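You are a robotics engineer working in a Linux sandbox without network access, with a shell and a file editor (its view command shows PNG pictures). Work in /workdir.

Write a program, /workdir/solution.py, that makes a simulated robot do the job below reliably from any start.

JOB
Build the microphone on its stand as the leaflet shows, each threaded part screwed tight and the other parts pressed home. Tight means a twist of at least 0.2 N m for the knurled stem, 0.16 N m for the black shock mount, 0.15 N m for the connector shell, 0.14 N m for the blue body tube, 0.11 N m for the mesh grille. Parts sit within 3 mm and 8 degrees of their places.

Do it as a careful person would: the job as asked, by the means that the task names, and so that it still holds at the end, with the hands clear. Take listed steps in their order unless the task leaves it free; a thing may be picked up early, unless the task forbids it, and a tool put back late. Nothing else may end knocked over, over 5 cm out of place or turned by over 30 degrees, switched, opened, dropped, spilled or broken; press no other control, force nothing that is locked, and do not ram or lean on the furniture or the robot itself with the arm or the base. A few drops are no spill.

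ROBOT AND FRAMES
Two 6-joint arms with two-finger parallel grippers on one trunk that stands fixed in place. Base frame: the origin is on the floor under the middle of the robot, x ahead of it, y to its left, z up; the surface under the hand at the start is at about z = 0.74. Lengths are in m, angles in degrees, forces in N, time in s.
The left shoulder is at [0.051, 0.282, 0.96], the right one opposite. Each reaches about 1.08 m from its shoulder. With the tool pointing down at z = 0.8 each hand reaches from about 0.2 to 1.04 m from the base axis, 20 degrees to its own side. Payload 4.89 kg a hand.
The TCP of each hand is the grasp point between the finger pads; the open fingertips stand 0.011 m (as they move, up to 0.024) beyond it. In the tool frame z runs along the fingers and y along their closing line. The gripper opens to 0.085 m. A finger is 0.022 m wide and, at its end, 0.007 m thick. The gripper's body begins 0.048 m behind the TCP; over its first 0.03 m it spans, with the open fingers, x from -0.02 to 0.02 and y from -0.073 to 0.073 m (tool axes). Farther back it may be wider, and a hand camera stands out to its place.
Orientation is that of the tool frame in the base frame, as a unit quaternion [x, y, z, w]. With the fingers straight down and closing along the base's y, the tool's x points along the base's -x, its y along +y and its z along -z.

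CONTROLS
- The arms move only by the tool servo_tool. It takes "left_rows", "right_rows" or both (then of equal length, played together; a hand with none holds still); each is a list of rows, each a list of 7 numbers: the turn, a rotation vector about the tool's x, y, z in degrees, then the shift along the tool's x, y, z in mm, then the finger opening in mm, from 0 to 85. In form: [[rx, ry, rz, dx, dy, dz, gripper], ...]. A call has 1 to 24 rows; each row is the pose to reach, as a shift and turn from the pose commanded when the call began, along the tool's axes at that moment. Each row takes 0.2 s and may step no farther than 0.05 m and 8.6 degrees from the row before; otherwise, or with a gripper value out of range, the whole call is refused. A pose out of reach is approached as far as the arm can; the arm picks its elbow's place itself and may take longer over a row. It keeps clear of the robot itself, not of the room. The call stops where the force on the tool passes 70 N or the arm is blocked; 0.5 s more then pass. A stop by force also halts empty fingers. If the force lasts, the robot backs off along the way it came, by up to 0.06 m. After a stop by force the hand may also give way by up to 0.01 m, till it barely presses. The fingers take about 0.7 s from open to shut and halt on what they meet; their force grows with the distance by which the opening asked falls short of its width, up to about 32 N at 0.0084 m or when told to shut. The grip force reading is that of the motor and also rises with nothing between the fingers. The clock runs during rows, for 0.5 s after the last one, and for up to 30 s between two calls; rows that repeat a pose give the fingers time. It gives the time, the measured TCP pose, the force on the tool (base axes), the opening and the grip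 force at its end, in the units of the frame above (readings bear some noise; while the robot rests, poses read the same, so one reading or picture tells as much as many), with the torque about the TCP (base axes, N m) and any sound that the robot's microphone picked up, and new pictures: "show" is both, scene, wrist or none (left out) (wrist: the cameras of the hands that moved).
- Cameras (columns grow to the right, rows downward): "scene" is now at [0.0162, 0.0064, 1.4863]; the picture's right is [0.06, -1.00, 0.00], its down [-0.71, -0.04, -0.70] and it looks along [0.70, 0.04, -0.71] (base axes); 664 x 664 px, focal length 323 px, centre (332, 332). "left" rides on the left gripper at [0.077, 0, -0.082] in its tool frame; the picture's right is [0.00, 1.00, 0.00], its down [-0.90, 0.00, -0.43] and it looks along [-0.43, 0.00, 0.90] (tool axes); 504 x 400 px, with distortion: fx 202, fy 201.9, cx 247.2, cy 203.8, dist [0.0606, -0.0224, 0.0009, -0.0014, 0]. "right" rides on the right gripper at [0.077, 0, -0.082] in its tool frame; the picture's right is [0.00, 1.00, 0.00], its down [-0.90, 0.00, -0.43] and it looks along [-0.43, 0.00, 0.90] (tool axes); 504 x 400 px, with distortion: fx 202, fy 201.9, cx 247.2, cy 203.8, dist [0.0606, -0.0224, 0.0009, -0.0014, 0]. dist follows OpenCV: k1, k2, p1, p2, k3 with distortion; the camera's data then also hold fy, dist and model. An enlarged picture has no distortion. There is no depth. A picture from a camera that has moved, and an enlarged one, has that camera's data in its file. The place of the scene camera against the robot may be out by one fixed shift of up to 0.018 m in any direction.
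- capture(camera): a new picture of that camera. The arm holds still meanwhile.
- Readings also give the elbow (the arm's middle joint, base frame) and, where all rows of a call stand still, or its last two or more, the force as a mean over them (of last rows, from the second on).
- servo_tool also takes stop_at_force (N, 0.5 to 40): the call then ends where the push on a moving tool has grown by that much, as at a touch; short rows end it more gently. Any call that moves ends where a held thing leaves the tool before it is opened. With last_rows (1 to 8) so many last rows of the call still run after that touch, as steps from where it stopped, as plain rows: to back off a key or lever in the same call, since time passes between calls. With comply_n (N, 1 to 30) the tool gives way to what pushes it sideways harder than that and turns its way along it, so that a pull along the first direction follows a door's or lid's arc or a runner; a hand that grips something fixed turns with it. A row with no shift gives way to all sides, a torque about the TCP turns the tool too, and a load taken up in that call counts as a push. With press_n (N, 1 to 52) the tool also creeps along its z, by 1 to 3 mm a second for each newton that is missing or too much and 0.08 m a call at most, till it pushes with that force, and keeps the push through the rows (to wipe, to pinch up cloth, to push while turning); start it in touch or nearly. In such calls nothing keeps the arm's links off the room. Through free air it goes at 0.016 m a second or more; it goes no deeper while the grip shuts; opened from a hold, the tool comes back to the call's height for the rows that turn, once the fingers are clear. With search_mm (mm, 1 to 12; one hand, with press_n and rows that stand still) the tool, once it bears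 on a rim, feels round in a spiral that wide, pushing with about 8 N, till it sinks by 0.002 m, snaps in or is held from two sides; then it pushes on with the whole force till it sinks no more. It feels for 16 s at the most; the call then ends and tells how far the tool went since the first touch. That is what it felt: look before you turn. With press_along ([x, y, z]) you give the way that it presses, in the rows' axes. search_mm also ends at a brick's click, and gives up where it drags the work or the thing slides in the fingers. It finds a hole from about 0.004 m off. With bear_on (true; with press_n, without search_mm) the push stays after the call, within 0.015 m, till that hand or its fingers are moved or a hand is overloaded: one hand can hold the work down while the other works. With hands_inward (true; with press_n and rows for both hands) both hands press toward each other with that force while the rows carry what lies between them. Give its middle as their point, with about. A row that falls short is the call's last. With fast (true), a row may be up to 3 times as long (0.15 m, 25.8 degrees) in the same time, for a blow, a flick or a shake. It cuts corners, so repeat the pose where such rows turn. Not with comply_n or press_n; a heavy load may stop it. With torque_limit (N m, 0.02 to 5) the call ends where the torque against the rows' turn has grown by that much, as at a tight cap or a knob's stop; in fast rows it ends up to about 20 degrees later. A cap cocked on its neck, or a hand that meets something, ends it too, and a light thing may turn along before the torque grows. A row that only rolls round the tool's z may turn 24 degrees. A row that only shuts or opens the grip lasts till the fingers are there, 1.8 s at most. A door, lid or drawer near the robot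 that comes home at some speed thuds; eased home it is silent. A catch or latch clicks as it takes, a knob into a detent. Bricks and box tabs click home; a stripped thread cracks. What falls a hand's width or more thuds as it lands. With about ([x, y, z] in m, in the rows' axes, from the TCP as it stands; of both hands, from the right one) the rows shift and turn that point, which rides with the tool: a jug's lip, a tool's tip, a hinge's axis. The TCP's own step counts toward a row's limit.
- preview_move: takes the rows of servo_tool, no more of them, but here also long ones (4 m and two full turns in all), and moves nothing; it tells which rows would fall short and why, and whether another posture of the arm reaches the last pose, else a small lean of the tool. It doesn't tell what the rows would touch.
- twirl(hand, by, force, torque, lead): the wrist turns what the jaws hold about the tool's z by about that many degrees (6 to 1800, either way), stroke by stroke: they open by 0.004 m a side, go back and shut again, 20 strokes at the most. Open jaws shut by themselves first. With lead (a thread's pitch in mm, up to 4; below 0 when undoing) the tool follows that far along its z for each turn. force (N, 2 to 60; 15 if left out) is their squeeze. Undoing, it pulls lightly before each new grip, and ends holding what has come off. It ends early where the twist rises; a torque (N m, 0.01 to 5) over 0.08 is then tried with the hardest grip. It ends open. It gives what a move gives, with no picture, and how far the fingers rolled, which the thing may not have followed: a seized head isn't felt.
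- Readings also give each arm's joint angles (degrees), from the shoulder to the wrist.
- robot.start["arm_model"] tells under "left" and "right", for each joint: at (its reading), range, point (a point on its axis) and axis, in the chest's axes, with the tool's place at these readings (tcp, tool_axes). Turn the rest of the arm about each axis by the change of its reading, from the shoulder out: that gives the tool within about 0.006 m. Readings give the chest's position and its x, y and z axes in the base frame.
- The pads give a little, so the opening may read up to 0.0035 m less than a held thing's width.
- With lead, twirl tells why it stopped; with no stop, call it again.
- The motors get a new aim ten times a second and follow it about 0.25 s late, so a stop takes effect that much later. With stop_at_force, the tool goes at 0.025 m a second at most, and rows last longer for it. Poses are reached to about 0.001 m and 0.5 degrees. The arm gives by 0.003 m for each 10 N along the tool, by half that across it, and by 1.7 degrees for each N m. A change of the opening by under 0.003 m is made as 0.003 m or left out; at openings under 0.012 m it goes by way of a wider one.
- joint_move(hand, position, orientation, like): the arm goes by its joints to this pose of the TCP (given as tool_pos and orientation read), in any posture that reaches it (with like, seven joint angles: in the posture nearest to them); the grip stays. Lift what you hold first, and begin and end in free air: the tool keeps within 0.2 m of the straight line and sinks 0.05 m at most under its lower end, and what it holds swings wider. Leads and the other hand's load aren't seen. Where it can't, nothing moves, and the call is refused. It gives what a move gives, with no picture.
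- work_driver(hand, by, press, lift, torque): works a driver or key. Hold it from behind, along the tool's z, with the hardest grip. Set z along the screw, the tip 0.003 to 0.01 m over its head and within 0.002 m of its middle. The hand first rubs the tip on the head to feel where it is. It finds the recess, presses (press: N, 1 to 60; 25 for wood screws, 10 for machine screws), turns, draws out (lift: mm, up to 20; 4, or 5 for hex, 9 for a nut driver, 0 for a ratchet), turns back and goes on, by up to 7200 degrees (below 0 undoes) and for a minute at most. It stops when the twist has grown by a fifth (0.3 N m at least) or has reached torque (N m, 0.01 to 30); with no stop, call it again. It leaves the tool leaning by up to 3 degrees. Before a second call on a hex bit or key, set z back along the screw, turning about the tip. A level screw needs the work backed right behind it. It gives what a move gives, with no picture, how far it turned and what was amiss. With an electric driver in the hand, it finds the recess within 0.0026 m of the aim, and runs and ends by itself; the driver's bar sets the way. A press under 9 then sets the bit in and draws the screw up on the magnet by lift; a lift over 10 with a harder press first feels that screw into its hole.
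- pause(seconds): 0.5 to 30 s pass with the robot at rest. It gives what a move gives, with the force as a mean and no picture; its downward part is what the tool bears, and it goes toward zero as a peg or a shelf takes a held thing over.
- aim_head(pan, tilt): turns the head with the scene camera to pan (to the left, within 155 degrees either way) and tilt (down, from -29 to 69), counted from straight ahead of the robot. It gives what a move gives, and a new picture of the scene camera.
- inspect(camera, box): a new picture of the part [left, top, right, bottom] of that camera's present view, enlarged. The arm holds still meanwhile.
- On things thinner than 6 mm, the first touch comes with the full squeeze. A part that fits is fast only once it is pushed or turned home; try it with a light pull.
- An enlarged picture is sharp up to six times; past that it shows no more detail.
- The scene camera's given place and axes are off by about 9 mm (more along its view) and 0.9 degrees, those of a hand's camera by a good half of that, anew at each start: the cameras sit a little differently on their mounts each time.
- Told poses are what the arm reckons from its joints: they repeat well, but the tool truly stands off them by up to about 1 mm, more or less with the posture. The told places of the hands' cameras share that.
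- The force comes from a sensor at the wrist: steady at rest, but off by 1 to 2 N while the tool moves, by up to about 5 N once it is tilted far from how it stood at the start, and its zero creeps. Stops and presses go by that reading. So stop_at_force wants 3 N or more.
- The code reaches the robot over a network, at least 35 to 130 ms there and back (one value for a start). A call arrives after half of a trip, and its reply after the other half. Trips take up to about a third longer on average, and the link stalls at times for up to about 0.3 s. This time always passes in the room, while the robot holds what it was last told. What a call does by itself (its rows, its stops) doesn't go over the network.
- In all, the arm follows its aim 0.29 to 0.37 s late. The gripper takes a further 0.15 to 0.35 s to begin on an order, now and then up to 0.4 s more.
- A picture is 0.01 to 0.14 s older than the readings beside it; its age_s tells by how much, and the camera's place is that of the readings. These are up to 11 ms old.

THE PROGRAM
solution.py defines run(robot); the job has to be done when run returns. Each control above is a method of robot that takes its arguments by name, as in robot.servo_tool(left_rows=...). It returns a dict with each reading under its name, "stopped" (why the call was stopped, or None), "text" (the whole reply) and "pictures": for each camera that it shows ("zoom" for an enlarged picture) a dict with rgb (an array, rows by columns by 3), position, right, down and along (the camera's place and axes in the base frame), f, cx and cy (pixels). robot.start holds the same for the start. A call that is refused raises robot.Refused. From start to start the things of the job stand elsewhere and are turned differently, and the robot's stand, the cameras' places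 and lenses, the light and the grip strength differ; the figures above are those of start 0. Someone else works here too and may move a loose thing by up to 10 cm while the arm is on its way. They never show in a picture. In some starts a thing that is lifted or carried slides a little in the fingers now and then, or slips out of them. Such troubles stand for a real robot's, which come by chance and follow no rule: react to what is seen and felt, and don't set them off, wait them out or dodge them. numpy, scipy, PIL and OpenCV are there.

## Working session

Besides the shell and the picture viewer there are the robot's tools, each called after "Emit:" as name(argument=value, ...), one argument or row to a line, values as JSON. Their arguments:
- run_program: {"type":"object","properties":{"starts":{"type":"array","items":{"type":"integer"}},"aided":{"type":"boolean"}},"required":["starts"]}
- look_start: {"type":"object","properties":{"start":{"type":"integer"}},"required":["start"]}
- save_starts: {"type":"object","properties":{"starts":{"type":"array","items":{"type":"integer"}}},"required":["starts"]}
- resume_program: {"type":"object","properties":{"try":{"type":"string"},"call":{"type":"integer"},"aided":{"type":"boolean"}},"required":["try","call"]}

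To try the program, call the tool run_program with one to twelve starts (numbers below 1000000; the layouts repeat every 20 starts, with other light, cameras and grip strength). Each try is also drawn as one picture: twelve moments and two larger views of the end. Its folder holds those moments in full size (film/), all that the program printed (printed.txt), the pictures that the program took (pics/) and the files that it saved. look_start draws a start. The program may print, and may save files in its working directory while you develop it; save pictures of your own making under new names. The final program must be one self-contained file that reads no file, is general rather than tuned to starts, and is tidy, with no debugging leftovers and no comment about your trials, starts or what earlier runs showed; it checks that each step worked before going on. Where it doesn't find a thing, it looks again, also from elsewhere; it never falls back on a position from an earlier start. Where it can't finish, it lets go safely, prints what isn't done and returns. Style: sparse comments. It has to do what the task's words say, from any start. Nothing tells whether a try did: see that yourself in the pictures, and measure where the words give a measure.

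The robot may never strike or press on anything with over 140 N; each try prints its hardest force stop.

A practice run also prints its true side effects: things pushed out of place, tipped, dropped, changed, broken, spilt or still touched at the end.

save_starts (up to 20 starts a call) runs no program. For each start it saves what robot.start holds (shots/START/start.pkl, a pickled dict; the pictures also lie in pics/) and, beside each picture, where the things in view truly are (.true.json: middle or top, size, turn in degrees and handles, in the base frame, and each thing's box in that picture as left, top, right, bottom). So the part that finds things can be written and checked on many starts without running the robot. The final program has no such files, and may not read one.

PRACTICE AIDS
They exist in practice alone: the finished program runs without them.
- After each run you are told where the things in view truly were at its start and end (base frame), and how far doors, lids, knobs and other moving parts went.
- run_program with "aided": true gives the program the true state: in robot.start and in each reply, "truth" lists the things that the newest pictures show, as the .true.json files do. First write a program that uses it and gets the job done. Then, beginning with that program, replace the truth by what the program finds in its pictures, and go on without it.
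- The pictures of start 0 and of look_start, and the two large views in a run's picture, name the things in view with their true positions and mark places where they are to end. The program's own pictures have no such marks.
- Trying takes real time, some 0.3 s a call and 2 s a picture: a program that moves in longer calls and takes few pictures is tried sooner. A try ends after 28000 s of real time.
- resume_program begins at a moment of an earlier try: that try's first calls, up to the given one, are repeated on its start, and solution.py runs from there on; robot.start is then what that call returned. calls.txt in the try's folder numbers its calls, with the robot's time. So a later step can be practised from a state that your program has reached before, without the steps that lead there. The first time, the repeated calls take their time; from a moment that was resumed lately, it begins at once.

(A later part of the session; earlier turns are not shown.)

Emit:
run_program(
  starts=[18,0,5,7],
  aided=true,
)

```text
start 18: the program ran to its end; ended at 645 s after 323 calls; force stops 0; side effects: none; picture: runs/041_start18/film.png
truly, at the start (base frame, m): heavy round stand foot middle [0.584, -0.002, 0.772], turned -90.0 degrees; red rubber damper middle [0.401, -0.035, 0.757], turned 9.0 degrees; knurled stem middle [0.562, 0.279, 0.765], turned -149.0 degrees; black shock mount middle [0.478, 0.254, 0.767], turned -167.0 degrees; connector shell middle [0.496, 0.352, 0.774], turned 5.0 degrees; copper output transformer middle [0.61, 0.348, 0.764], turned 25.0 degrees; green circuit board middle [0.425, -0.35, 0.757], turned -72.0 degrees; blue body tube middle [0.578, -0.161, 0.776], turned 96.0 degrees; cream capsule deck middle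 [0.719, -0.333, 0.766], turned -37.0 degrees; gold microphone capsule middle [0.58, -0.308, 0.758], turned 107.0 degrees; mesh grille middle [0.632, -0.365, 0.777], turned -175.0 degrees; pop screen middle [0.467, -0.301, 0.878], turned -90.0 degrees; microphone work board middle [0.659, -0.002, 0.754], turned -90.0 degrees; microphone leaflet middle [0.82, -0.003, 0.885], turned -90.0 degrees
truly, at the end (base frame, m): heavy round stand foot middle [0.583, -0.005, 0.772], turned -91.0 degrees; red rubber damper middle [0.582, -0.006, 0.777], turned 23.0 degrees; knurled stem middle [0.583, -0.005, 0.801], turned 108.0 degrees; black shock mount middle [0.478, 0.254, 0.767], turned -167.0 degrees; connector shell middle [0.496, 0.352, 0.774], turned 5.0 degrees; copper output transformer middle [0.61, 0.348, 0.764], turned 25.0 degrees; green circuit board middle [0.424, -0.35, 0.757], turned -72.0 degrees; blue body tube middle [0.575, -0.161, 0.776], turned -177.0 degrees; cream capsule deck middle [0.719, -0.334, 0.766], turned -37.0 degrees; gold microphone capsule middle [0.58, -0.308, 0.758], turned 108.0 degrees; mesh grille middle [0.633, -0.369, 0.777], turned -89.0 degrees; pop screen middle [0.467, -0.301, 0.878], turned -90.0 degrees; microphone work board middle [0.659, -0.002, 0.754], turned -90.0 degrees; microphone leaflet middle [0.82, -0.003, 0.885], turned -90.0 degrees
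stem: the stem is not where it was
stem: the thread did not get tight
stem: the stem is not where it was
stem: the stem is not where it was
stem: the stem is not where it was
stem: the stem is not where it was
Stopped: row 1 steps farther than a row can; nothing moved. Not built in: stem, mount, shell, transformer, circuit board, tube, deck, capsule, grille, pop screen.
left: ['stem', 'mount', 'shell', 'transformer', 'circuit board', 'tube', 'deck', 'capsule', 'grille', 'pop screen'] 322 calls

start 0: the program ran to its end; ended at 2345 s after 1091 calls; force stops 1, the hardest at 70 N; side effects: none; picture: runs/041_start0/film.png
truly, at the start (base frame, m): heavy round stand foot middle [0.625, 0.012, 0.772], turned -5.0 degrees; red rubber damper middle [0.658, 0.169, 0.757], turned -4.0 degrees; knurled stem middle [0.477, 0.186, 0.765], turned -162.0 degrees; black shock mount middle [0.491, 0.304, 0.767], turned -135.0 degrees; connector shell middle [0.609, 0.305, 0.774], turned 60.0 degrees; copper output transformer middle [0.721, 0.213, 0.764], turned -10.0 degrees; green circuit board middle [0.451, 0.027, 0.757], turned -91.0 degrees; blue body tube middle [0.461, -0.206, 0.776], turned 32.0 degrees; cream capsule deck middle [0.678, -0.317, 0.766], turned -129.0 degrees; gold microphone capsule middle [0.47, -0.3, 0.758], turned 160.0 degrees; mesh grille middle [0.546, -0.158, 0.777], turned 49.0 degrees; pop screen middle [0.521, -0.261, 0.878], turned -91.0 degrees; microphone work board middle [0.718, 0.035, 0.754], turned -91.0 degrees; microphone leaflet middle [0.88, 0.031, 0.885], turned -91.0 degrees
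truly, at the end (base frame, m): heavy round stand foot middle [0.624, 0.01, 0.772], turned -4.0 degrees; red rubber damper middle [0.625, 0.01, 0.777], turned -23.0 degrees; knurled stem middle [0.624, 0.01, 0.801], turned -162.0 degrees; black shock mount middle [0.624, 0.01, 0.826], turned 2.0 degrees; connector shell middle [0.624, 0.01, 0.847], turned -105.0 degrees; copper output transformer middle [0.624, 0.01, 0.873], turned -4.0 degrees; green circuit board middle [0.624, 0.01, 0.902], turned -4.0 degrees; blue body tube middle [0.459, -0.2, 0.775], turned 108.0 degrees; cream capsule deck middle [0.678, -0.318, 0.766], turned -129.0 degrees; gold microphone capsule middle [0.47, -0.3, 0.758], turned 161.0 degrees; mesh grille middle [0.601, -0.204, 0.777], turned -51.0 degrees; pop screen middle [0.521, -0.261, 0.878], turned -91.0 degrees
stem: the stem is not where it was
stem: the stem is not where it was
stem: the thread did not get tight
transformer: it sits 0.0 mm beside and 1.6 mm above its place
circuit board: it sits 0.4 mm beside and 2.4 mm above its place
circuit board: it sits 0.3 mm beside and 2.1 mm above its place
circuit board: it sits 0.2 mm beside and 2.3 mm above its place
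circuit board: it sits 0.2 mm beside and 3.0 mm above its place
circuit board: it sits 0.5 mm beside and 1.6 mm above its place
circuit board: it sits 0.5 mm beside and 2.1 mm above its place
circuit board: it sits 0.4 mm beside and 3.0 mm above its place
circuit board: it sits 0.4 mm beside and 2.3 mm above its place
circuit board: it sits 0.5 mm beside and 2.7 mm above its place
Stopped: the circuit board would not go in. Not built in: circuit board, tube, deck, capsule, grille, pop screen.
left: ['circuit board', 'tube', 'deck', 'capsule', 'grille', 'pop screen'] 1091 calls

start 5: the program ran to its end; ended at 2540 s after 1158 calls; force stops 0; side effects: studio mic grille on the floor; picture: runs/041_start5/film.png
truly, at the start (base frame, m): heavy round stand foot middle [0.493, 0.03, 0.772], turned -92.0 degrees; red rubber damper middle [0.313, -0.053, 0.757], turned 176.0 degrees; knurled stem middle [0.498, 0.142, 0.765], turned -106.0 degrees; black shock mount middle [0.448, 0.38, 0.767], turned 16.0 degrees; connector shell middle [0.593, 0.261, 0.774], turned 148.0 degrees; copper output transformer middle [0.339, 0.042, 0.764], turned 67.0 degrees; green circuit board middle [0.48, -0.348, 0.757], turned -136.0 degrees; blue body tube middle [0.559, -0.282, 0.776], turned -13.0 degrees; cream capsule deck middle [0.321, -0.178, 0.766], turned -156.0 degrees; gold microphone capsule middle [0.487, -0.107, 0.758], turned 126.0 degrees; mesh grille middle [0.307, -0.258, 0.777], turned 117.0 degrees; pop screen middle [0.369, -0.267, 0.878], turned -92.0 degrees; microphone leaflet middle [0.729, 0.023, 0.885], turned -92.0 degrees; microphone work board middle [0.568, 0.028, 0.754], turned -92.0 degrees
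truly, at the end (base frame, m): heavy round stand foot middle [0.493, 0.03, 0.772], turned -92.0 degrees; red rubber damper middle [0.493, 0.03, 0.777], turned -156.0 degrees; knurled stem middle [0.493, 0.03, 0.801], turned 75.0 degrees; black shock mount middle [0.493, 0.03, 0.826], turned -44.0 degrees; connector shell middle [0.493, 0.03, 0.847], turned 2.0 degrees; copper output transformer middle [0.493, 0.03, 0.873], turned 88.0 degrees; green circuit board middle [0.493, 0.03, 0.902], turned -92.0 degrees; blue body tube middle [0.56, -0.279, 0.776], turned 74.0 degrees; cream capsule deck middle [0.321, -0.179, 0.766], turned -156.0 degrees; gold microphone capsule middle [0.487, -0.107, 0.758], turned 127.0 degrees; mesh grille middle [0.069, -0.273, 0.025], turned -41.0 degrees; pop screen middle [0.37, -0.267, 0.878], turned -92.0 degrees
transformer: it sits 0.3 mm beside and 1.7 mm above its place
circuit board: the part has turned in the fingers
circuit board: it sits 0.1 mm beside and 1.9 mm above its place
circuit board: it sits 0.0 mm beside and 2.0 mm above its place
circuit board: it sits 0.2 mm beside and 2.0 mm above its place
circuit board: it sits 0.3 mm beside and 2.0 mm above its place
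circuit board: it sits 0.3 mm beside and 1.8 mm above its place
circuit board: it sits 0.2 mm beside and 2.1 mm above its place
circuit board: it sits 0.3 mm beside and 2.1 mm above its place
circuit board: it sits 0.3 mm beside and 1.9 mm above its place
Stopped: the circuit board would not go in. Not built in: circuit board, tube, deck, capsule, grille, pop screen.
left: ['circuit board', 'tube', 'deck', 'capsule', 'grille', 'pop screen'] 1158 calls

start 7: the program ran to its end; ended at 5328 s after 3080 calls; force stops 0; side effects: none; picture: runs/041_start7/film.png
truly, at the start (base frame, m): heavy round stand foot middle [0.392, -0.123, 0.772], turned 147.0 degrees; red rubber damper middle [0.266, 0.086, 0.757], turned -14.0 degrees; knurled stem middle [0.264, 0.214, 0.765], turned 163.0 degrees; black shock mount middle [0.405, 0.147, 0.767], turned 120.0 degrees; connector shell middle [0.54, 0.23, 0.774], turned 40.0 degrees; copper output transformer middle [0.438, 0.283, 0.764], turned -21.0 degrees; green circuit board middle [0.45, -0.452, 0.757], turned 72.0 degrees; blue body tube middle [0.552, -0.28, 0.776], turned -169.0 degrees; cream capsule deck middle [0.523, -0.416, 0.766], turned 33.0 degrees; gold microphone capsule middle [0.397, -0.407, 0.758], turned -51.0 degrees; mesh grille middle [0.448, -0.3, 0.777], turned 99.0 degrees; pop screen middle [0.356, -0.378, 0.878], turned -87.0 degrees; microphone leaflet middle [0.69, -0.058, 0.885], turned -87.0 degrees; microphone work board middle [0.528, -0.068, 0.754], turned -87.0 degrees
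truly, at the end (base frame, m): heavy round stand foot middle [0.392, -0.123, 0.772], turned 147.0 degrees; red rubber damper middle [0.392, -0.123, 0.777], turned -48.0 degrees; knurled stem middle [0.314, 0.242, 0.765], turned 60.0 degrees; black shock mount middle [0.405, 0.147, 0.767], turned 120.0 degrees; connector shell middle [0.54, 0.229, 0.774], turned 40.0 degrees; copper output transformer middle [0.438, 0.283, 0.764], turned -21.0 degrees; green circuit board middle [0.451, -0.453, 0.757], turned 72.0 degrees; blue body tube middle [0.551, -0.277, 0.776], turned 103.0 degrees; cream capsule deck middle [0.523, -0.416, 0.766], turned 33.0 degrees; gold microphone capsule middle [0.397, -0.407, 0.758], turned -50.0 degrees; mesh grille middle [0.445, -0.301, 0.777], turned -174.0 degrees; pop screen middle [0.356, -0.378, 0.878], turned -87.0 degrees
stem: the stem can't be got ready
stem: the stem can't be got ready
stem: the stem can't be got ready
stem: the stem can't be got ready
stem: the stem can't be got ready
stem: the stem can't be got ready
stem: the stem can't be got ready
stem: the stem can't be got ready
stem: the stem can't be got ready
Stopped: the stem would not go in. Not built in: stem, mount, shell, transformer, circuit board, tube, deck, capsule, grille, pop screen.
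left: ['stem', 'mount', 'shell', 'transformer', 'circuit board', 'tube', 'deck', 'capsule', 'grille', 'pop screen'] 3080 calls
```

```bash
cd /workdir; cut -c1-190 runs/041_start18/log.txt | head -90
```

```text
  33    57 calibrated left [-1.62  3.15 -0.55] [0.51 0.34 0.63] m[0.69 0.68 0.67 0.66 0.77 0.8 ] err [0.02 0.39] yaw -0.6 mat [114.85 139.51 161.11]
  59   114 calibrated right [-0.27 -2.28 -3.16] [-0.23 -0.51  0.51] m[0.81 0.78 0.49 0.59 0.72 0.84] err [0.94 0.84] yaw -0.8 mat [123.64 149.19 164.94]
  62   134   find grille 1 1.26 err [ 1.59 -0.67  0.25] tilt 90/91
  62   134    transformer err [4.25 1.23 0.25] tilt 0/0 yaw 0.2
  62   134    stem err [ 104.69 -645.92   -0.  ] tilt 90/90
  62   134 surveyed; missing []
  62   134 ===== damper cpu 32
  69   151 stack right m[0.71 0.58] err [1.12 0.48] yaw -0.7
  76   162 sight right damper m[0.86 0.68] [1.63 1.65] err [ 1.39  1.22 -0.4 ] tilt 0/0
  84   173   hold m[0.28] gain 0.02 d [ 0.07  0.   -0.54] r 0.6 err [ 1.59  0.34 -0.4 ] tilt 0/0
  84   173 took damper w38.9 f 24.1 hold off plan [-0.04 -0.    0.76]
  88   180   hover m[0.8] [-0.68  0.34 -0.  ]
  90   181   hold m[0.41] gain 0.09 d [-0.06 -0.    0.75] r -0.5 err [0.62 0.7  0.5 ] tilt 0/0
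  97   192   hop [-0.33 -0.02 -5.3 ]  [ 0.6 -0.1  0.7]
  99   194   hold m[0.68] gain 0.11 d [-0.17 -0.    0.45] r -1.3 err [0.66 0.43 0.1 ] tilt 0/0
 101   200  . servo {'press_n': 14}   z44.8 F [-3.0, -2.9, 14.5] tz 0.03 j6 12.8 w41.3
 111   216 upright damper m[0.74 0.78] err [0.74 0.85 0.2 ] tilt 0/0 over seat [0.5 0.1]
 111   216 ===== stem cpu 34
 117   224 !! in sight the stem is not where it was
 125   230    transformer err [4.25 1.23 0.25] tilt 0/0 yaw 0.2
 125   230 surveyed; missing []
 132   248 sight left stem m[0.56 0.48] [0.98 0.99] err [ 0.57 -0.39  0.  ] tilt 90/90
 132   248 shift stem left cost 3.0 lean 40->50 tilt 0 w26 to [0.58 0.28]
 140   261   hold m[0.41] gain -0.00 d [-1.37 -0.    1.82] r 4.3 err [-0.22  0.36  0.1 ] tilt 90/90
 140   261 took stem w25.7 f 36.0 hold off plan [0.25 0.01 0.16]
 145   271   hold m[0.7] gain 0.17 d [ 0.25  0.   -1.13] r -3.7 err [-0.03  0.94 -0.57] tilt 0/0
 145   271 SLID 3.6519296413677 err [-0.03  1.97 -0.19] tilt 4/0
 159   295 stack left m[0.73 0.77] err [0.09 0.27] yaw -0.9
 166   307 sight left stem m[0.58 0.62] [1.07 1.08] err [0.69 0.46 0.  ] tilt 0/0
 174   318   hold m[0.58] gain 0.04 d [-0.03 -0.   -0.25] r 0.9 err [ 0.56  0.67 -0.  ] tilt 0/0
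 174   318 took stem w26.1 f 37.9 hold off plan [0.19 0.   0.26]
 178   324   hover m[0.65] [-0.04  0.3   0.  ]
 180   326   hold m[0.61] gain 0.08 d [ 0.05  0.   -0.09] r -1.4 err [0.05 0.34 0.1 ] tilt 0/0
 187   337   hop [-0.15  0.24 -4.4 ]  [-0.7  0.6 -1.3]
 189   338   hold m[0.62] gain 0.12 d [ 0.05  0.   -0.8 ] r -1.6 err [-0.06  0.36 -0.4 ] tilt 0/0
 189   338 SLID 1.5634807180196322 err [-0.04  0.4   0.4 ] tilt 1/0
 192   392  . twirl  ['fingers rolled: 720.0']  z62.7 F [-0.9, 0.6, -0.3] tz 0.0 j6 -78.2 w39.3
 193   428  . twirl  ['fingers rolled: 358.0'] the twist at the w z62.9 F [-1.3, 0.8, -0.3] tz 0.01 j6 -26.5 w39.3
 196   437  . servo {'torque_limit': 0.27}   z62.9 F [-1.2, 0.4, 0.4] tz 0.16 j6 -93.7 w25.7
 197   441  . servo {'torque_limit': 0.27}   z62.8 F [-1.0, 0.4, 0.0] tz 0.19 j6 -109.4 w25.7
 198   448  . servo {'torque_limit': 0.27}   z62.6 F [-1.1, -0.5, -0.3] tz 0.28 j6 -125.5 w25.7
 199   452  . servo {'torque_limit': 0.27}   z62.5 F [-3.8, 1.2, 0.4] tz 0.09 j6 -141.8 w25.7
 200   457  . servo {'torque_limit': 0.27}   z62.5 F [-0.9, 0.2, -1.0] tz 0.21 j6 -157.4 w25.7
 201   462  . servo {'torque_limit': 0.27}   z62.4 F [-1.7, 0.7, -0.7] tz 0.24 j6 -173.6 w26.1
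 202   464  . servo {'torque_limit': 0.27}   z62.4 F [0.5, 6.6, -0.7] tz 0.18 j6 -175.2 w26.1
 203   465  . servo {'torque_limit': 0.27}   z62.2 F [3.6, 14.9, -0.7] tz 0.15 j6 -175.3 w26.1
 204   466  . servo {'torque_limit': 0.27}   z62.6 F [8.5, 19.6, -0.1] tz 0.02 j6 -175.7 w26.4
 205   468  . servo {'torque_limit': 0.27}   z62.8 F [10.2, 19.1, -0.5] tz -0.04 j6 -175.8 w26.4
 216   474    transformer err [4.25 1.23 0.25] tilt 0/0 yaw 0.2
 216   474 surveyed; missing []
 222   482 stack right m[0.4  0.41] err [ 1.89 -0.45] yaw 0.1
 228   486 !! in sight_upright the stem is not where it was
 239   495   find stem 1 0.97 err [  32.65 -397.18  -42.  ] tilt 0/0
 239   495    transformer err [4.25 1.23 0.25] tilt 0/0 yaw 0.2
 239   495    stem err [  32.65 -397.18  -42.  ] tilt 0/0
 239   495 surveyed; missing []
 245   504 !! in sight the stem is not where it was
 256   518   find stem 1 0.91 err [  26.61 -375.41  -36.  ] tilt 90/0
 256   518    transformer err [4.25 1.23 0.25] tilt 0/0 yaw 0.2
 256   518    stem err [  26.61 -375.41  -36.  ] tilt 90/0
 256   518 surveyed; missing []
 262   527 !! in sight the stem is not where it was
 279   557   find stem 1 0.96 err [  61.   -388.21  -36.  ] tilt 90/0
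 279   557    transformer err [4.25 1.23 0.25] tilt 0/0 yaw 0.2
 279   557    stem err [  61.   -388.21  -36.  ] tilt 90/0
 279   557 surveyed; missing []
 285   566 !! in sight the stem is not where it was
 306   607   find stem 1 1.01 err [  82.27 -381.49  -36.  ] tilt 90/0
 306   607    transformer err [4.25 1.23 0.25] tilt 0/0 yaw 0.2
 306   607    stem err [  82.27 -381.49  -36.  ] tilt 90/0
 306   607 surveyed; missing []
 311   614 sight right stem m[0.56 0.57] [1.   0.95] err [  67.99 -382.55  -36.  ] tilt 90/0
 316   623 sight right grille m[0.77 0.77] [1.48 1.52] err [ 2.84 -3.36  0.25] tilt 90/90
 316   623 shift grille right cost 4.7 lean 10->10 tilt 90 w50 to [ 0.69 -0.26]
 322   645 end cpu 130
```

```bash
cd /workdir; cut -c1-170 runs/041_start7/log.txt | head -50
```

```text
  33    59 calibrated left [-4.07  3.9   3.09] [-0.24 -0.53  0.36] m[0.78 0.72 0.58 0.56 0.76 0.75] err [-0.1   0.53] yaw -0.8 mat [ 87.12 119.04 137.17]
  58   112 calibrated right [3.   2.13 8.76] [0.35 0.09 0.35] m[0.74 0.74 0.58 0.52 0.75 0.85] err [-0.02  0.54] yaw -1.1 mat [ 89.88 118.73 137.65]
  58   112    transformer err [4.37 0.67 0.25] tilt 0/0 yaw -0.3
  58   112 surveyed; missing []
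  58   112 ===== damper cpu 27
  66   143 stack left m[0.61 0.7 ] err [-0.08  0.61] yaw -0.7
  73   156 sight left damper m[0.83 0.54] [1.43 1.51] err [-0.09 -0.46 -0.4 ] tilt 0/0
  81   167   hold m[0.27] gain 0.11 d [ 0.24  0.   -1.38] r 2.1 err [-0.09  0.18 -0.2 ] tilt 0/0
  81   167 took damper w37.7 f 25.3 hold off plan [ 0.38  0.   -0.04]
  85   174   hover m[0.65] [ 0.09 -0.33  0.  ]
  87   175   hold m[0.38] gain 0.03 d [-0.1  -0.    0.09] r -1.1 err [-0.12  0.12  0.  ] tilt 1/1
  94   188   hop [-0.36  0.08 -4.8 ]  [-0.3 -0.1  0.1]
  96   188   hold m[0.61] gain 0.17 d [-0.17  0.    0.08] r -1.7 err [-0.44 -0.24 -0.2 ] tilt 0/1
  96   188 SLID 1.748742386364222 err [-0.27 -0.35 -0.27] tilt 2/1
  98   196  . servo {'press_n': 14}   z43.9 F [0.3, 3.1, 13.2] tz -0.03 j6 12.8 w40.3
 108   212 upright damper m[0.52 0.68] err [0.13 0.58 0.73] tilt 0/0 over seat [0.2  0.63]
 108   212 ===== stem cpu 28
 115   226 sight left stem m[0.49 0.54] [0.96 0.99] err [-0.34 -0.21 -0.  ] tilt 90/90
 115   226 shift stem left cost 3.5 lean 10->10 tilt 90 w26 to [0.33 0.23]
 123   238   hold m[0.47] gain 0.07 d [-1.11  0.    1.53] r 0.7 err [-0.32 -0.14 -0.  ] tilt 90/90
 123   238 took stem w25.5 f 26.6 hold off plan [0.21 0.   0.04]
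 127   244   hold m[0.5] gain 0.01 d [0.11 0.   0.04] r -0.1 err [ 0.19 -0.49  0.6 ] tilt 90/90
 141   267 sight left stem m[0.52 0.55] [0.95 0.97] err [ 0.1  -0.19 -0.  ] tilt 90/90
 141   267 shift stem left cost 6.6 lean 10->10 tilt 90 w26 to [0.33 0.23]
 150   286   hold m[0.4] gain 0.07 d [-1.14  0.    1.73] r 0.3 err [ 0.09 -0.12  0.  ] tilt 90/90
 150   286 took stem w25.2 f 26.1 hold off plan [-0.18  0.    0.13]
 154   291   hold m[0.51] gain 0.17 d [ 0.01  0.   -0.78] r 0.3 err [-0.49  0.24 -0.4 ] tilt 90/90
 168   313 sight left stem m[0.52 0.54] [0.96 0.98] err [-0.45 -0.4   0.  ] tilt 90/90
 168   313 shift stem left cost 9.6 lean 10->10 tilt 90 w26 to [0.33 0.23]
 177   333   hold m[0.45] gain 0.08 d [-1.18  0.    1.81] r 0.6 err [0.4  0.33 0.1 ] tilt 90/90
 177   333 took stem w25.5 f 27.8 hold off plan [0.68 0.   0.3 ]
 181   338   hold m[0.52] gain 0.14 d [-0.37  0.   -0.35] r 0.1 err [-0.5   0.53  0.2 ] tilt 90/90
 195   360 sight left stem m[0.51 0.53] [0.94 0.97] err [-0.58  0.24 -0.  ] tilt 90/90
 195   360 shift stem left cost 12.6 lean 10->10 tilt 90 w26 to [0.33 0.23]
 204   380   hold m[0.52] gain 0.08 d [-1.14  0.    1.45] r 0.8 err [ 0.24 -0.07 -0.  ] tilt 90/90
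 204   380 took stem w25.2 f 25.9 hold off plan [ 0.47 -0.    0.08]
 208   385   hold m[0.51] gain 0.01 d [0.   0.   0.21] r -0.1 err [ 0.54  0.03 -0.2 ] tilt 90/90
 222   407 sight left stem m[0.5  0.52] [0.92 0.94] err [-0.53  0.07  0.  ] tilt 90/90
 222   407 shift stem left cost 15.6 lean 10->10 tilt 90 w26 to [0.33 0.23]
 231   426   hold m[0.51] gain 0.15 d [-1.38  0.    1.47] r 0.8 err [ 0.28 -0.26  0.1 ] tilt 90/90
 231   426 took stem w25.2 f 27.9 hold off plan [ 0.76  0.   -0.17]
 235   431   hold m[0.47] gain 0.29 d [0.54 0.   0.41] r -0.1 err [-0.32 -0.36  0.6 ] tilt 90/90
 249   454 sight left stem m[0.52 0.53] [0.94 0.95] err [-0.55 -0.26  0.  ] tilt 90/90
 249   454 shift stem left cost 18.6 lean 10->10 tilt 90 w26 to [0.33 0.23]
 258   474   hold m[0.46] gain 0.07 d [-1.34  0.    1.87] r 0.7 err [0.21 0.33 0.1 ] tilt 90/90
 258   474 took stem w25.5 f 27.4 hold off plan [0.22 0.   0.58]
 262   479   hold m[0.45] gain 0.01 d [ 0.31  0.   -0.29] r -0.1 err [-0.48 -0.47  0.1 ] tilt 90/90
 276   501 sight left stem m[0.52 0.53] [0.95 0.98] err [ 0.32 -0.19  0.  ] tilt 90/90
 276   501 shift stem left cost 21.6 lean 10->10 tilt 90 w26 to [0.33 0.23]
 285   520   hold m[0.45] gain 0.10 d [-1.29  0.    1.39] r 0.3 err [-0.67 -0.13 -0.1 ] tilt 90/90
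```

```bash
cd /workdir; cut -c1-160 runs/041_start0/log.txt | grep -v "  hold\|hover\|transformer err" | head -130
```

```text
  33    61 calibrated left [ 3.05  0.31 11.32] [ 0.45  0.58 -0.51] m[0.78 0.75 0.62 0.57 0.84 0.77] err [ 0.52 -0.02] yaw 0.4 mat [ 67.45  95.23 112.61]
  57   113 calibrated right [ 2.53  1.41 -1.72] [-0.15  0.13  0.07] m[0.78 0.73 0.61 0.57 0.74 0.78] err [0.25 0.37] yaw 0.0 mat [ 64.58  92.69 112.41]
  57   113   find grille 6 0.98 hint [ 0.88 -0.39  0.77]
  57   113   find deck 6 1.06 hint [ 0.55 -0.16  0.76]
  60   135   find grille 1 0.92 err [0.31 0.37 0.25] tilt 90/91
  60   135   find deck 6 1.03 hint [ 0.78 -0.01  0.76]
  63   145   find deck 6 1.05 hint [0.78 0.03 0.76]
  67   159   find deck 6 0.99 hint [ 0.77 -0.13  0.76]
  71   173   find deck 6 0.99 hint [0.78 0.05 0.76]
  75   188   find deck 6 1.09 hint [0.67 0.47 0.75]
  78   198   find deck 1 0.93 err [134.55 804.26 -13.86] tilt 134/0
  78   198    deck err [134.55 804.26 -13.86] tilt 134/0
  78   198    stem err [  99.72 -329.38    0.  ] tilt 90/90
  78   198 surveyed; missing []
  78   198 ===== damper cpu 59
  85   215 stack left m[0.65 0.75] err [0.45 0.19] yaw 0.6
  92   227 sight left damper m[0.87 0.87] [1.73 1.83] err [-0.07  0.3  -0.4 ] tilt 0/0
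 100   238 took damper w38.7 f 26.2 hold off plan [-0.2   0.   -0.44]
 113   258   hop [ 0.33 -0.01 -5.  ]  [-0.2 -0.3  0.5]
 117   266  . servo {'press_n': 14}   z43.6 F [-2.2, 0.9, 13.7] tz 0.03 j6 -55.5 w41.9
 127   283 upright damper m[0.75 0.75] err [0.23 0.1  0.53] tilt 0/0 over seat [0.75 0.43]
 127   283 ===== stem cpu 61
 137   310 !! in sight the stem is not where it was
 147   321   find grille 6 0.95 hint [ 0.91 -0.39  0.77]
 147   321   find stem 6 0.96 hint [ 0.95 -0.44  0.75]
 147   321   find deck 6 1.06 hint [ 0.62 -0.19  0.76]
 147   321   find stem 6 1.08 hint [ 0.64 -0.19  0.77]
 151   341   find grille 1 1.14 err [-0.06  1.39  0.25] tilt 90/90
 151   341   find deck 1 0.96 err [-232.63  238.08  -13.86] tilt 134/0
 151   341   find stem 6 0.96 hint [ 0.95 -0.44  0.75]
 154   356   find stem 6 1.13 err [ 504.13 -399.45    0.  ] tilt 90/90
 154   356    tube err [ 1.1  -5.11  0.9 ] tilt 90/89
 154   356    deck err [-232.63  238.08  -13.86] tilt 134/0
 154   356    stem err [ 504.13 -399.45    0.  ] tilt 90/90
 154   356 surveyed; missing []
 164   389 !! in sight the stem is not where it was
 173   398   find stem 6 0.97 hint [ 0.99 -0.41  0.75]
 173   398   find deck 6 0.99 hint [0.78 0.13 0.76]
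 176   412   find stem 6 0.97 hint [ 0.99 -0.41  0.75]
 176   412   find deck 6 1.05 hint [0.78 0.03 0.76]
 179   426   find stem 6 0.97 hint [ 0.99 -0.41  0.75]
 179   426   find deck 6 1.00 hint [0.78 0.2  0.76]
 182   442   find stem 6 0.97 hint [ 0.99 -0.41  0.75]
 182   442   find deck 6 1.01 hint [0.78 0.05 0.76]
 185   457   find stem 6 0.97 hint [ 0.99 -0.41  0.75]
 185   457   find deck 6 1.05 hint [ 0.77 -0.14  0.76]
 189   478   find deck 1 0.92 err [105.57 290.88  -1.86] tilt 134/0
 189   478   find stem 6 0.97 hint [ 0.99 -0.41  0.75]
 193   494   find stem 6 1.12 hint [ 0.99 -0.22  0.75]
 196   503   find stem 6 0.90 hint [ 0.67 -0.42  0.75]
 199   514   find stem 6 0.97 hint [ 0.75 -0.44  0.75]
 202   523    tube err [ 1.1  -5.11  0.9 ] tilt 90/89
 202   523    deck err [105.57 290.88  -1.86] tilt 134/0
 202   523 surveyed; missing []
 211   549 sight left stem m[0.64 0.6 ] [1.16 1.15] err [0.22 0.05 0.  ] tilt 90/90
 211   549 shift stem left cost 2.9 lean 40->50 tilt 0 w26 to [0.52 0.16]
 219   563 took stem w25.6 f 31.4 hold off plan [ 0.2  -0.02  0.04]
 238   597 stack left m[0.62 0.72] err [1.07 0.05] yaw -0.1
 245   609 sight left stem m[0.61 0.59] [0.97 1.01] err [ 0.58 -0.21  0.  ] tilt 0/0
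 253   620 took stem w25.9 f 31.6 hold off plan [-0.15 -0.    0.36]
 266   640   hop [ 0.01  0.17 -4.2 ]  [-0.4 -0.1 -0.5]
 271   695  . twirl  ['fingers rolled: 720.0']  z62.8 F [-0.4, -0.1, 0.2] tz 0.0 j6 -69.9 w39.2
 272   732  . twirl  ['fingers rolled: 339.0'] the twist at the w z62.3 F [0.0, -0.2, 0.2] tz 0.02 j6 -17.2 w39.2
 275   741  . servo {'torque_limit': 0.27}   z62.7 F [-0.7, -0.5, 0.8] tz 0.2 j6 -85.7 w25.6
 276   747  . servo {'torque_limit': 0.27}   z62.7 F [-0.8, -0.2, 0.7] tz 0.22 j6 -101.8 w25.6
 277   753  . servo {'torque_limit': 0.27}   z62.6 F [0.2, -0.1, 0.3] tz 0.33 j6 -117.6 w25.6
 278   757  . servo {'torque_limit': 0.27}   z62.6 F [-0.8, -0.3, 0.1] tz 0.09 j6 -133.9 w25.6
 279   762  . servo {'torque_limit': 0.27}   z62.6 F [-0.3, 0.1, 0.5] tz 0.26 j6 -150.0 w25.6
 280   767  . servo {'torque_limit': 0.27}   z62.6 F [-0.2, -0.2, 0.3] tz 0.29 j6 -165.6 w25.9
 281   770  . servo {'torque_limit': 0.27}   z62.5 F [1.5, 5.9, -0.1] tz 0.1 j6 -175.5 w25.9
 282   772  . servo {'torque_limit': 0.27}   z62.3 F [2.9, 15.4, 1.0] tz 0.06 j6 -175.6 w25.9
 283   773  . servo {'torque_limit': 0.27}   z62.4 F [7.7, 20.6, 0.9] tz 0.04 j6 -175.7 w25.9
 284   775  . servo {'torque_limit': 0.27}   z62.4 F [6.6, 23.3, 1.8] tz 0.0 j6 -175.7 w26.4
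 295   781   find deck 6 1.16 hint [ 0.78 -0.03  0.76]
 295   781   find deck 6 1.02 hint [ 0.77 -0.14  0.76]
 298   791   find deck 6 1.03 hint [0.78 0.18 0.76]
 300   802   find deck 6 1.00 hint [0.78 0.21 0.76]
 303   810   find deck 6 0.97 hint [0.78 0.1  0.76]
 306   817   find deck 6 0.96 hint [0.78 0.13 0.76]
 309   823   find deck 6 0.88 hint [ 0.65 -0.43  0.75]
 314   840   find deck 1 1.79 err [ 1.11  1.33 -0.5 ] tilt 0/0
 314   840    tube err [ 1.1  -5.11  0.9 ] tilt 90/89
 314   840 surveyed; missing []
 322   859 stack left m[0.62 0.68] err [0.33 0.16] yaw -0.3
 329   870 upright stem m[0.58 0.62] err [0.42 0.16 0.43] tilt 1/0 over seat [0.48 0.43]
 337   881 took stem w25.6 f 30.3 hold off plan [-0.36  0.    0.34]
 339   894  . twirl  ['fingers rolled: 0.0'] the twist at the w z61.5 F [0.1, -0.2, 0.9] tz 0.02 j6 -9.4 w38.4
 342   900  . servo {'torque_limit': 0.27}  stopped in row 13  z61.8 F [1.1, 0.2, 0.4] tz -0.24 j6 -21.0 w25.6
 343   901  . servo {'torque_limit': 0.27}  stopped in row 3 ( z61.8 F [0.4, -0.1, 0.6] tz -0.22 j6 -21.9 w25.6
 344   903  . servo {'torque_limit': 0.27}  stopped in row 3 ( z61.7 F [0.5, 0.2, 0.3] tz -0.21 j6 -22.6 w25.6
 354   919 upright stem m[0.54 0.61] err [0.04 0.18 0.61] tilt 0/0 over seat [0.41 0.61]
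 354   919 ===== mount cpu 213
 361   930 stack left m[0.62 0.59] err [0.2  0.24] yaw -0.1
 368   943 sight left mount m[0.48 0.45] [1. 1.] err [ 0.16 -0.01  0.2 ] tilt 0/0
 376   954 took mount w53.1 f 27.0 hold off plan [ 0.15  0.   -0.21]
 383   968 SLID 1.2410263363148624 err [ 1.14 -0.51  0.88] tilt 1/1
 390   978   hop [-0.48 -0.66  1.78] S [0.3 0.3 1.3]
 392   981   hop [ 0.11 -0.05  1.08] S [ 1.1 -0.6  0.4]
 394   985   hop [-1.18 -0.04  1.78] S [ 0.  -0.4  0.4]
 396   988   hop [0.01 0.05 1.18] S [ 1.1 -0.1  1.4]
 398   992   hop [-0.98  0.66  1.68] S [0.1 0.2 0.5]
 400   995   hop [-0.58  0.46  1.68] S [-0.1 -0.1  0.4]
 402  1001   hop [ 0.84 -0.24 -4.12]  [ 1.3 -1.6 -0.2]
 407  1057  . twirl  ['fingers rolled: 720.0']  z105.5 F [0.1, -0.1, -0.1] tz 0.0 j6 19.6 w67.5
 408  1096  . twirl  ['fingers rolled: 398.0'] the twist at the w z105.1 F [0.0, 0.2, 0.3] tz 0.0 j6 41.3 w66.9
 411  1104  . servo {'torque_limit': 0.3}  stopped in row 15  z104.8 F [0.1, 0.1, 0.1] tz -0.25 j6 7.4 w54.7
 412  1107  . servo {'torque_limit': 0.3}  stopped in row 7 ( z104.8 F [-0.3, 0.0, 0.3] tz -0.23 j6 3.1 w54.7
 413  1108  . servo {'torque_limit': 0.3}  stopped in row 4 ( z104.8 F [0.1, 0.0, 0.4] tz 0.04 j6 1.5 w54.7
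 414  1109  . servo {'torque_limit': 0.3}  stopped in row 3 ( z104.8 F [-0.2, -0.3, 0.7] tz -0.09 j6 1.1 w54.4
 424  1126 upright mount m[0.43 0.49] err [-0.12  0.61  0.51] tilt 1/0 over seat [0.7  1.31]
 424  1126 ===== shell cpu 216
 431  1137 stack left m[0.5 0.5] err [0.06 0.31] yaw -0.1
 438  1150 sight left shell m[0.62 0.67] [1.47 1.46] err [-0.09  0.6  -0.6 ] tilt 0/0
 446  1160 took shell w48.0 f 31.4 hold off plan [0.56 0.   0.28]
 460  1187   hop [ 0.29 -0.   -4.5 ]  [ 0.  -0.3 -0.3]
 465  1246  . twirl  ['fingers rolled: 720.0']  z113.6 F [-0.3, -0.1, 0.0] tz -0.01 j6 19.9 w70.7
 466  1276  . twirl  ['fingers rolled: 295.0'] the twist at the w z113.7 F [-0.5, -0.1, 0.0] tz 0.0 j6 -82.3 w70.7
 469  1285  . servo {'torque_limit': 0.6}   z113.9 F [2.1, 3.2, 0.2] tz 0.26 j6 5.2 w46.7
 470  1292  . servo {'torque_limit': 0.6}  stopped in row 13  z113.8 F [0.8, 0.8, 0.3] tz 0.01 j6 -6.4 w46.7
 471  1293  . servo {'torque_limit': 0.6}  stopped in row 4 ( z113.8 F [-0.1, -0.1, -0.2] tz -0.12 j6 -7.0 w46.7
 472  1294  . servo {'torque_limit': 0.6}  stopped in row 4 ( z113.7 F [0.0, 0.0, 0.0] tz -0.1 j6 -7.6 w46.7
 482  1310 upright shell m[0.68 0.73] err [0.06 0.36 0.17] tilt 0/0 over seat [0.16 0.77]
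 482  1310 ===== transformer cpu 218
 489  1323 stack left m[0.65 0.6 ] err [0.02 0.48] yaw -0.2
 489  1323 foot left err [0.02 0.48] yaw -0.2
 496  1335 stack left m[0.58 0.57] err [0.02 0.41] yaw -0.2
 503  1348 sight left transformer m[0.72 0.62] [1.37 1.46] err [-0.09  0.1   0.25] tilt 0/0 yaw 0.3
 511  1358 took transformer w33.6 f 29.0 hold off plan [-0.08 -0.   -0.59]
 524  1376   hop [-0.15 -0.09 -0.1 ] S [ 0.2 -0.8 -0.3]
 525  1378  . servo {'press_n': 20.0} ['heard: snap']  z134.0 F [-3.2, -0.9, 17.9] tz -0.01 j6 5.9 w33.6
```

```bash
cd /workdir; cut -c1-160 runs/041_start5/log.txt | grep -v "  hold\|hover\|transformer err" | head -135
```

```text
  35    68 calibrated left [ 2.56 -2.7  -2.53] [-0.27 -0.53  0.5 ] m[0.81 0.7  0.6  0.6  0.8  0.74] err [-0.74 -0.65] yaw 0.5 mat [ 77.17 104.62 125.42]
  60   125 calibrated right [0.76 3.71 0.17] [-0.46  0.34  0.43] m[0.82 0.81 0.64 0.56 0.81 0.84] err [-0.63 -0.61] yaw 0.2 mat [ 78.38 107.45 132.16]
  63   147   find circuit board 1 1.65 err [ 0.13 -0.42 -0.01] tilt 92/92 yaw 0.8
  63   147 surveyed; missing []
  63   147 ===== damper cpu 32
  71   166 stack left m[0.63 0.63] err [-0.87 -0.78] yaw 0.3
  78   179 sight left damper m[0.7  0.82] [1.45 1.67] err [-0.32 -0.48 -0.4 ] tilt 0/0
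  84   190  . servo  ['heard: thud, thud']  z24.0 F [0.7, -0.1, 0.2] tz 0.02 j6 -43.0 w38.1
  86   191 took damper w38.1 f 33.1 hold off plan [0.06 0.   0.56]
  99   212   hop [-0.03  0.17 -4.5 ]  [-0.1 -0.6 -0.3]
 103   221  . servo {'press_n': 14}   z43.7 F [-2.9, 1.5, 15.2] tz 0.01 j6 -33.0 w42.1
 113   239 upright damper m[0.75 0.71] err [ 0.09 -0.63  0.92] tilt 0/0 over seat [0.13 0.82]
 113   239 ===== stem cpu 34
 120   251 sight left stem m[0.52 0.68] [1.11 1.16] err [-0.32 -0.02  0.  ] tilt 90/90
 120   251 shift stem left cost 2.9 lean 40->50 tilt 0 w26 to [0.53 0.17]
 128   266 took stem w25.7 f 36.2 hold off plan [-0.48  0.    0.4 ]
 147   303 stack left m[0.65 0.76] err [-1.   -0.86] yaw 0.3
 154   315 sight left stem m[0.62 0.56] [1.04 1.09] err [ 0.07 -0.38  0.  ] tilt 0/0
 162   327 took stem w25.9 f 36.4 hold off plan [-0.08  0.    0.36]
 175   348   hop [ 0.59 -0.03 -4.5 ]  [ 0.6 -0.4 -1.1]
 177   349 SLID 1.5183639089549659 err [-0.4   0.02 -1.59] tilt 1/0
 180   404  . twirl  ['fingers rolled: 720.0']  z61.1 F [0.9, -0.6, 0.0] tz 0.0 j6 -77.8 w38.9
 181   441  . twirl  ['fingers rolled: 348.0'] the twist at the w z60.2 F [0.8, -0.2, -0.4] tz 0.0 j6 -12.4 w39.7
 184   448  . servo {'torque_limit': 0.27}  stopped in row 6 ( z60.2 F [1.7, -0.7, -0.5] tz -0.17 j6 -83.1 w25.7
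 185   449  . servo {'torque_limit': 0.27}  stopped in row 3 ( z60.2 F [0.8, -0.9, -0.5] tz -0.19 j6 -83.7 w25.7
 186   451  . servo {'torque_limit': 0.27}  stopped in row 3 ( z60.2 F [0.7, -0.4, -0.2] tz -0.19 j6 -84.2 w25.7
 196   468 upright stem m[0.68 0.66] err [-0.86 -0.58  0.79] tilt 0/0 over seat [0.2  0.79]
 196   468 ===== mount cpu 39
 203   479 stack left m[0.66 0.63] err [-0.74 -0.96] yaw 0.2
 210   493 sight left mount m[0.47 0.47] [1.05 1.09] err [ 0.21 -0.09  0.2 ] tilt 0/0
 218   504 took mount w53.2 f 30.8 hold off plan [-0.29  0.    0.39]
 231   526   hop [ 0.19  0.23 -5.2 ]  [ 0.6 -1.4 -1. ]
 236   574  . twirl  ['fingers rolled: 720.0']  z100.5 F [0.5, -0.6, -0.5] tz -0.01 j6 -153.0 w66.4
 237   610  . twirl  ['fingers rolled: 304.0'] the twist at the w z99.9 F [0.3, -1.0, -0.1] tz -0.01 j6 -78.7 w66.4
 240   620  . servo {'torque_limit': 0.3}  stopped in row 11  z99.9 F [0.3, -0.8, -0.5] tz -0.03 j6 16.9 w54.8
 241   622  . servo {'torque_limit': 0.3}  stopped in row 8 ( z99.9 F [0.7, -0.5, -1.1] tz -0.28 j6 11.6 w54.8
 242   624  . servo {'torque_limit': 0.3}  stopped in row 4 ( z99.9 F [0.4, -0.7, -0.9] tz -0.24 j6 10.4 w54.8
 243   625  . servo {'torque_limit': 0.3}  stopped in row 4 ( z99.9 F [0.6, -0.6, -0.9] tz -0.25 j6 9.6 w54.8
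 253   642 upright mount m[0.51 0.47] err [ 0.35 -0.74 -0.36] tilt 1/0 over seat [0.27 0.44]
 253   642 ===== shell cpu 41
 260   654 stack left m[0.47 0.52] err [ 0.24 -0.68] yaw -0.7
 267   667 sight left shell m[0.63 0.63] [1.36 1.45] err [-0.37 -0.08 -0.6 ] tilt 0/0
 275   678 took shell w48.1 f 36.0 hold off plan [-0.26 -0.   -0.01]
 289   704   hop [ 0.29  0.34 -4.8 ]  [ 0.7 -0.9 -1. ]
 294   756  . twirl  ['fingers rolled: 720.0']  z112.9 F [0.9, -0.8, -0.7] tz 0.0 j6 -153.1 w70.7
 295   794  . twirl  ['fingers rolled: 304.0'] the twist at the w z113.2 F [0.7, -0.8, -0.5] tz 0.0 j6 -76.7 w70.7
 298   803  . servo {'torque_limit': 0.6}   z113.3 F [1.0, -1.1, -0.3] tz 0.27 j6 11.2 w46.4
 299   809  . servo {'torque_limit': 0.6}   z113.3 F [0.7, -1.6, -1.3] tz 0.77 j6 -3.7 w46.4
 300   815  . servo {'torque_limit': 0.6}   z113.2 F [-0.1, -0.9, -0.3] tz 1.02 j6 -19.4 w47.3
 301   819  . servo {'torque_limit': 0.6}   z113.1 F [0.7, -1.0, -0.5] tz 0.6 j6 -36.2 w47.5
 302   823  . servo {'torque_limit': 0.6}  stopped in row 13  z113.2 F [0.3, -1.2, -1.0] tz -0.01 j6 -47.3 w46.7
 303   824  . servo {'torque_limit': 0.6}  stopped in row 4 ( z113.2 F [0.3, -0.6, -0.6] tz 0.09 j6 -47.4 w46.7
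 304   826  . servo {'torque_limit': 0.6}  stopped in row 4 ( z113.2 F [0.2, -0.7, -0.6] tz 0.08 j6 -47.5 w46.7
 314   842 upright shell m[0.67 0.66] err [-0.89 -0.5   0.69] tilt 0/0 over seat [0.22 1.29]
 314   842 ===== transformer cpu 44
 321   855 stack left m[0.58 0.6 ] err [-0.82 -0.53] yaw 0.4
 321   855 foot left err [-0.82 -0.53] yaw 0.4
 328   868 stack left m[0.55 0.57] err [-0.77 -0.63] yaw 0.3
 335   881 sight left transformer m[0.55 0.65] [0.97 1.31] err [-1.56 -0.34  0.25] tilt 0/0 yaw 0.4
 343   892 took transformer w34.0 f 36.9 hold off plan [-0.22 -0.   -0.19]
 356   911   hop [-0.83 -0.18 -0.2 ] S [-0.3 -1.2  0. ]
 357   913  . servo {'press_n': 20.0} ['heard: snap']  z134.2 F [-4.0, 2.4, 17.7] tz 0.02 j6 -107.6 w34.0
 361   919  . servo {'press_n': 26}   z130.9 F [-4.8, 2.4, 24.8] tz 0.03 j6 -107.6 w34.0
 371   936 upright transformer m[0.6  0.65] err [-0.94 -0.44  0.95] tilt 0/0 yaw -2.3 over seat [0.28 1.7 ]
 495  1278    tube err [-0.62 -5.12 -0.1 ] tilt 90/90
 495  1278    grille lost
 495  1278 surveyed; missing ['grille']
 504  1303 stack left m[0.63 0.64] err [-0.82 -0.43] yaw 0.6
 504  1303 foot left err [-0.82 -0.43] yaw 0.6
 511  1316 stack left m[0.6  0.63] err [-0.94 -0.57] yaw 0.6
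 518  1328 upright transformer m[0.64 0.65] err [-0.57 -0.52  0.82] tilt 0/0 yaw 0.1 over seat [0.33 1.57]
 526  1339 took transformer w33.5 f 33.9 hold off plan [-0.01  0.   -0.46]
 529  1345  . servo {'press_n': 26}   z131.0 F [-1.6, 2.8, 24.7] tz -0.01 j6 146.4 w33.5
 539  1362 upright transformer m[0.67 0.66] err [-0.65 -0.45  0.67] tilt 0/0 yaw 0.3 over seat [0.26 1.42]
 539  1362 ===== circuit board cpu 151
 548  1384 sight right circuit board m[0.67 0.69] [1.55 1.56] err [ 0.08 -0.21 -0.01] tilt 92/92 yaw 0.1
 548  1384 shift circuit board right cost 5.0 lean 18->18 tilt 92 w30 to [ 0.38 -0.03]
 556  1398 took circuit board w30.0 f 34.7 hold off plan [ 0.65 -0.    0.33]
 575  1434 sight right circuit board m[0.75 0.77] [1.68 1.7 ] err [-0.63 -0.42 -0.01] tilt 92/92 yaw -0.0
 575  1434 shift circuit board right cost 4.1 lean 32->60 tilt 0 w30 to [0.37 0.11]
 584  1455 took circuit board w30.0 f 35.1 hold off plan [0.19 0.   0.33]
 605  1501 stack left m[0.61 0.61] err [-0.55 -0.36] yaw 0.7
 605  1501 foot left err [-0.55 -0.36] yaw 0.7
 612  1514 stack left m[0.58 0.62] err [-0.74 -0.49] yaw 0.5
 619  1526 sight left circuit board m[0.54 0.67] [1.23 1.28] err [-0.26 -0.36  0.5 ] tilt 0/0 yaw 0.9
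 627  1541 took circuit board w1.6 f 30.4 hold off plan [0.13 0.   0.  ]
 640  1560   hop [0.52 0.47 1.6 ] S [-0.4  0.5  1.3]
 641  1562  . servo {'press_n': 20.0} ['heard: snap']  z187.8 F [-1.5, 0.9, 20.3] tz 0.0 j6 -62.6 w1.6
 643  1563 SLID 6.607540228306171 err [0.35 2.17 5.  ] tilt 7/1 yaw -0.4
 644  1566  . servo  ['heard: pop']  z208.9 F [0.8, 0.5, -0.7] tz -0.01 j6 -62.7 w1.6
 647  1571 SLID 5.020790453602584 err [0.36 0.36 2.76] tilt 5/7 yaw -0.1
 740  1816   find grille 1 0.95 err [764.94 343.12 740.25] tilt 90/90
 740  1816    tube err [-0.62 -5.12 -0.1 ] tilt 90/90
 740  1816    grille err [764.94 343.12 740.25] tilt 90/90
 740  1816 surveyed; missing []
 747  1833 stack left m[0.61 0.58] err [-0.78 -0.59] yaw 0.5
 747  1833 foot left err [-0.78 -0.59] yaw 0.5
 754  1846 stack left m[0.55 0.64] err [-0.69 -0.66] yaw 0.5
 761  1859 sight left circuit board m[0.57 0.63] [1.28 1.3 ] err [-0.64 -0.31  0.5 ] tilt 0/0 yaw 0.4
 769  1872 took circuit board w1.6 f 29.9 hold off plan [-0.5  0.   0.4]
 782  1894   hop [-0.12  0.   -2.1 ] S [1.2 0.  0.7]
 783  1896  . servo {'press_n': 20.0} ['heard: snap']  z184.2 F [-0.3, 2.1, 20.4] tz 0.02 j6 117.4 w1.6
 787  1901  . servo {'press_n': 26}   z184.1 F [-0.9, 2.7, 25.2] tz 0.02 j6 117.4 w1.6
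 797  1919 upright circuit board m[0.67 0.45] err [-0.57 -0.82  0.41] tilt 1/0 yaw -0.2 over seat [0.08 1.91]
 805  1923    tube err [-0.62 -5.12 -0.1 ] tilt 90/90
 805  1923    grille err [764.94 343.12 740.25] tilt 90/90
 805  1923 surveyed; missing []
 813  1942 stack left m[0.61 0.61] err [-1.   -0.62] yaw 0.9
 813  1942 foot left err [-1.   -0.62] yaw 0.9
 820  1959 stack left m[0.55 0.56] err [-0.73 -0.48] yaw 0.3
 827  1971 upright circuit board m[0.47 0.61] err [-0.66 -0.68  0.41] tilt 0/0 yaw -0.5 over seat [0.09 1.91]
 835  1982 took circuit board w1.6 f 30.6 hold off plan [ 0.04 -0.    0.49]
 838  1988  . servo {'press_n': 26}   z185.1 F [-2.1, 2.8, 24.8] tz 0.01 j6 -62.5 w1.6
 839  1991  . servo {'press_n': 34}   z185.0 F [-3.2, 4.1, 33.7] tz 0.0 j6 -62.5 w1.6
 849  2009 upright circuit board m[0.65 0.44] err [-0.58 -1.14  0.53] tilt 2/0 yaw 0.7 over seat [0.04 2.03]
 857  2013    tube err [-0.62 -5.12 -0.1 ] tilt 90/90
 857  2013    grille err [764.94 343.12 740.25] tilt 90/90
 857  2013 surveyed; missing []
 865  2033 stack left m[0.61 0.63] err [-0.79 -0.52] yaw 0.8
 865  2033 foot left err [-0.79 -0.52] yaw 0.8
 872  2047 stack left m[0.6 0.6] err [-0.68 -0.46] yaw 0.8
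 879  2059 upright circuit board m[0.35 0.53] err [-0.72 -0.53 -0.09] tilt 1/0 yaw 0.3 over seat [0.32 1.41]
 887  2072 took circuit board w1.6 f 29.6 hold off plan [-0.41 -0.    0.9 ]
 889  2076  . servo {'press_n': 26}   z184.1 F [-1.6, 2.5, 27.0] tz 0.0 j6 -62.7 w1.6
 899  2094 upright circuit board m[0.62 0.46] err [-0.4  -0.98  0.46] tilt 1/0 yaw 0.5 over seat [0.16 1.97]
 907  2098    tube err [-0.62 -5.12 -0.1 ] tilt 90/90
 907  2098    grille err [764.94 343.12 740.25] tilt 90/90
 907  2098 surveyed; missing []
 915  2117 stack left m[0.61 0.62] err [-0.76 -0.54] yaw 0.8
 915  2117 foot left err [-0.76 -0.54] yaw 0.8
 922  2134 stack left m[0.55 0.57] err [-0.72 -0.5 ] yaw 0.4
 929  2146 upright circuit board m[0.47 0.61] err [-0.4  -0.98  0.4 ] tilt 1/0 yaw 0.5 over seat [0.19 1.9 ]
 937  2157 took circuit board w1.6 f 30.0 hold off plan [ 0.41 -0.   -0.29]
 940  2163  . servo {'press_n': 26}   z184.4 F [-2.3, 3.4, 24.5] tz 0.01 j6 -62.3 w1.6
 941  2166  . servo {'press_n': 34}   z184.3 F [-3.3, 4.4, 33.6] tz 0.01 j6 -62.3 w1.6
```

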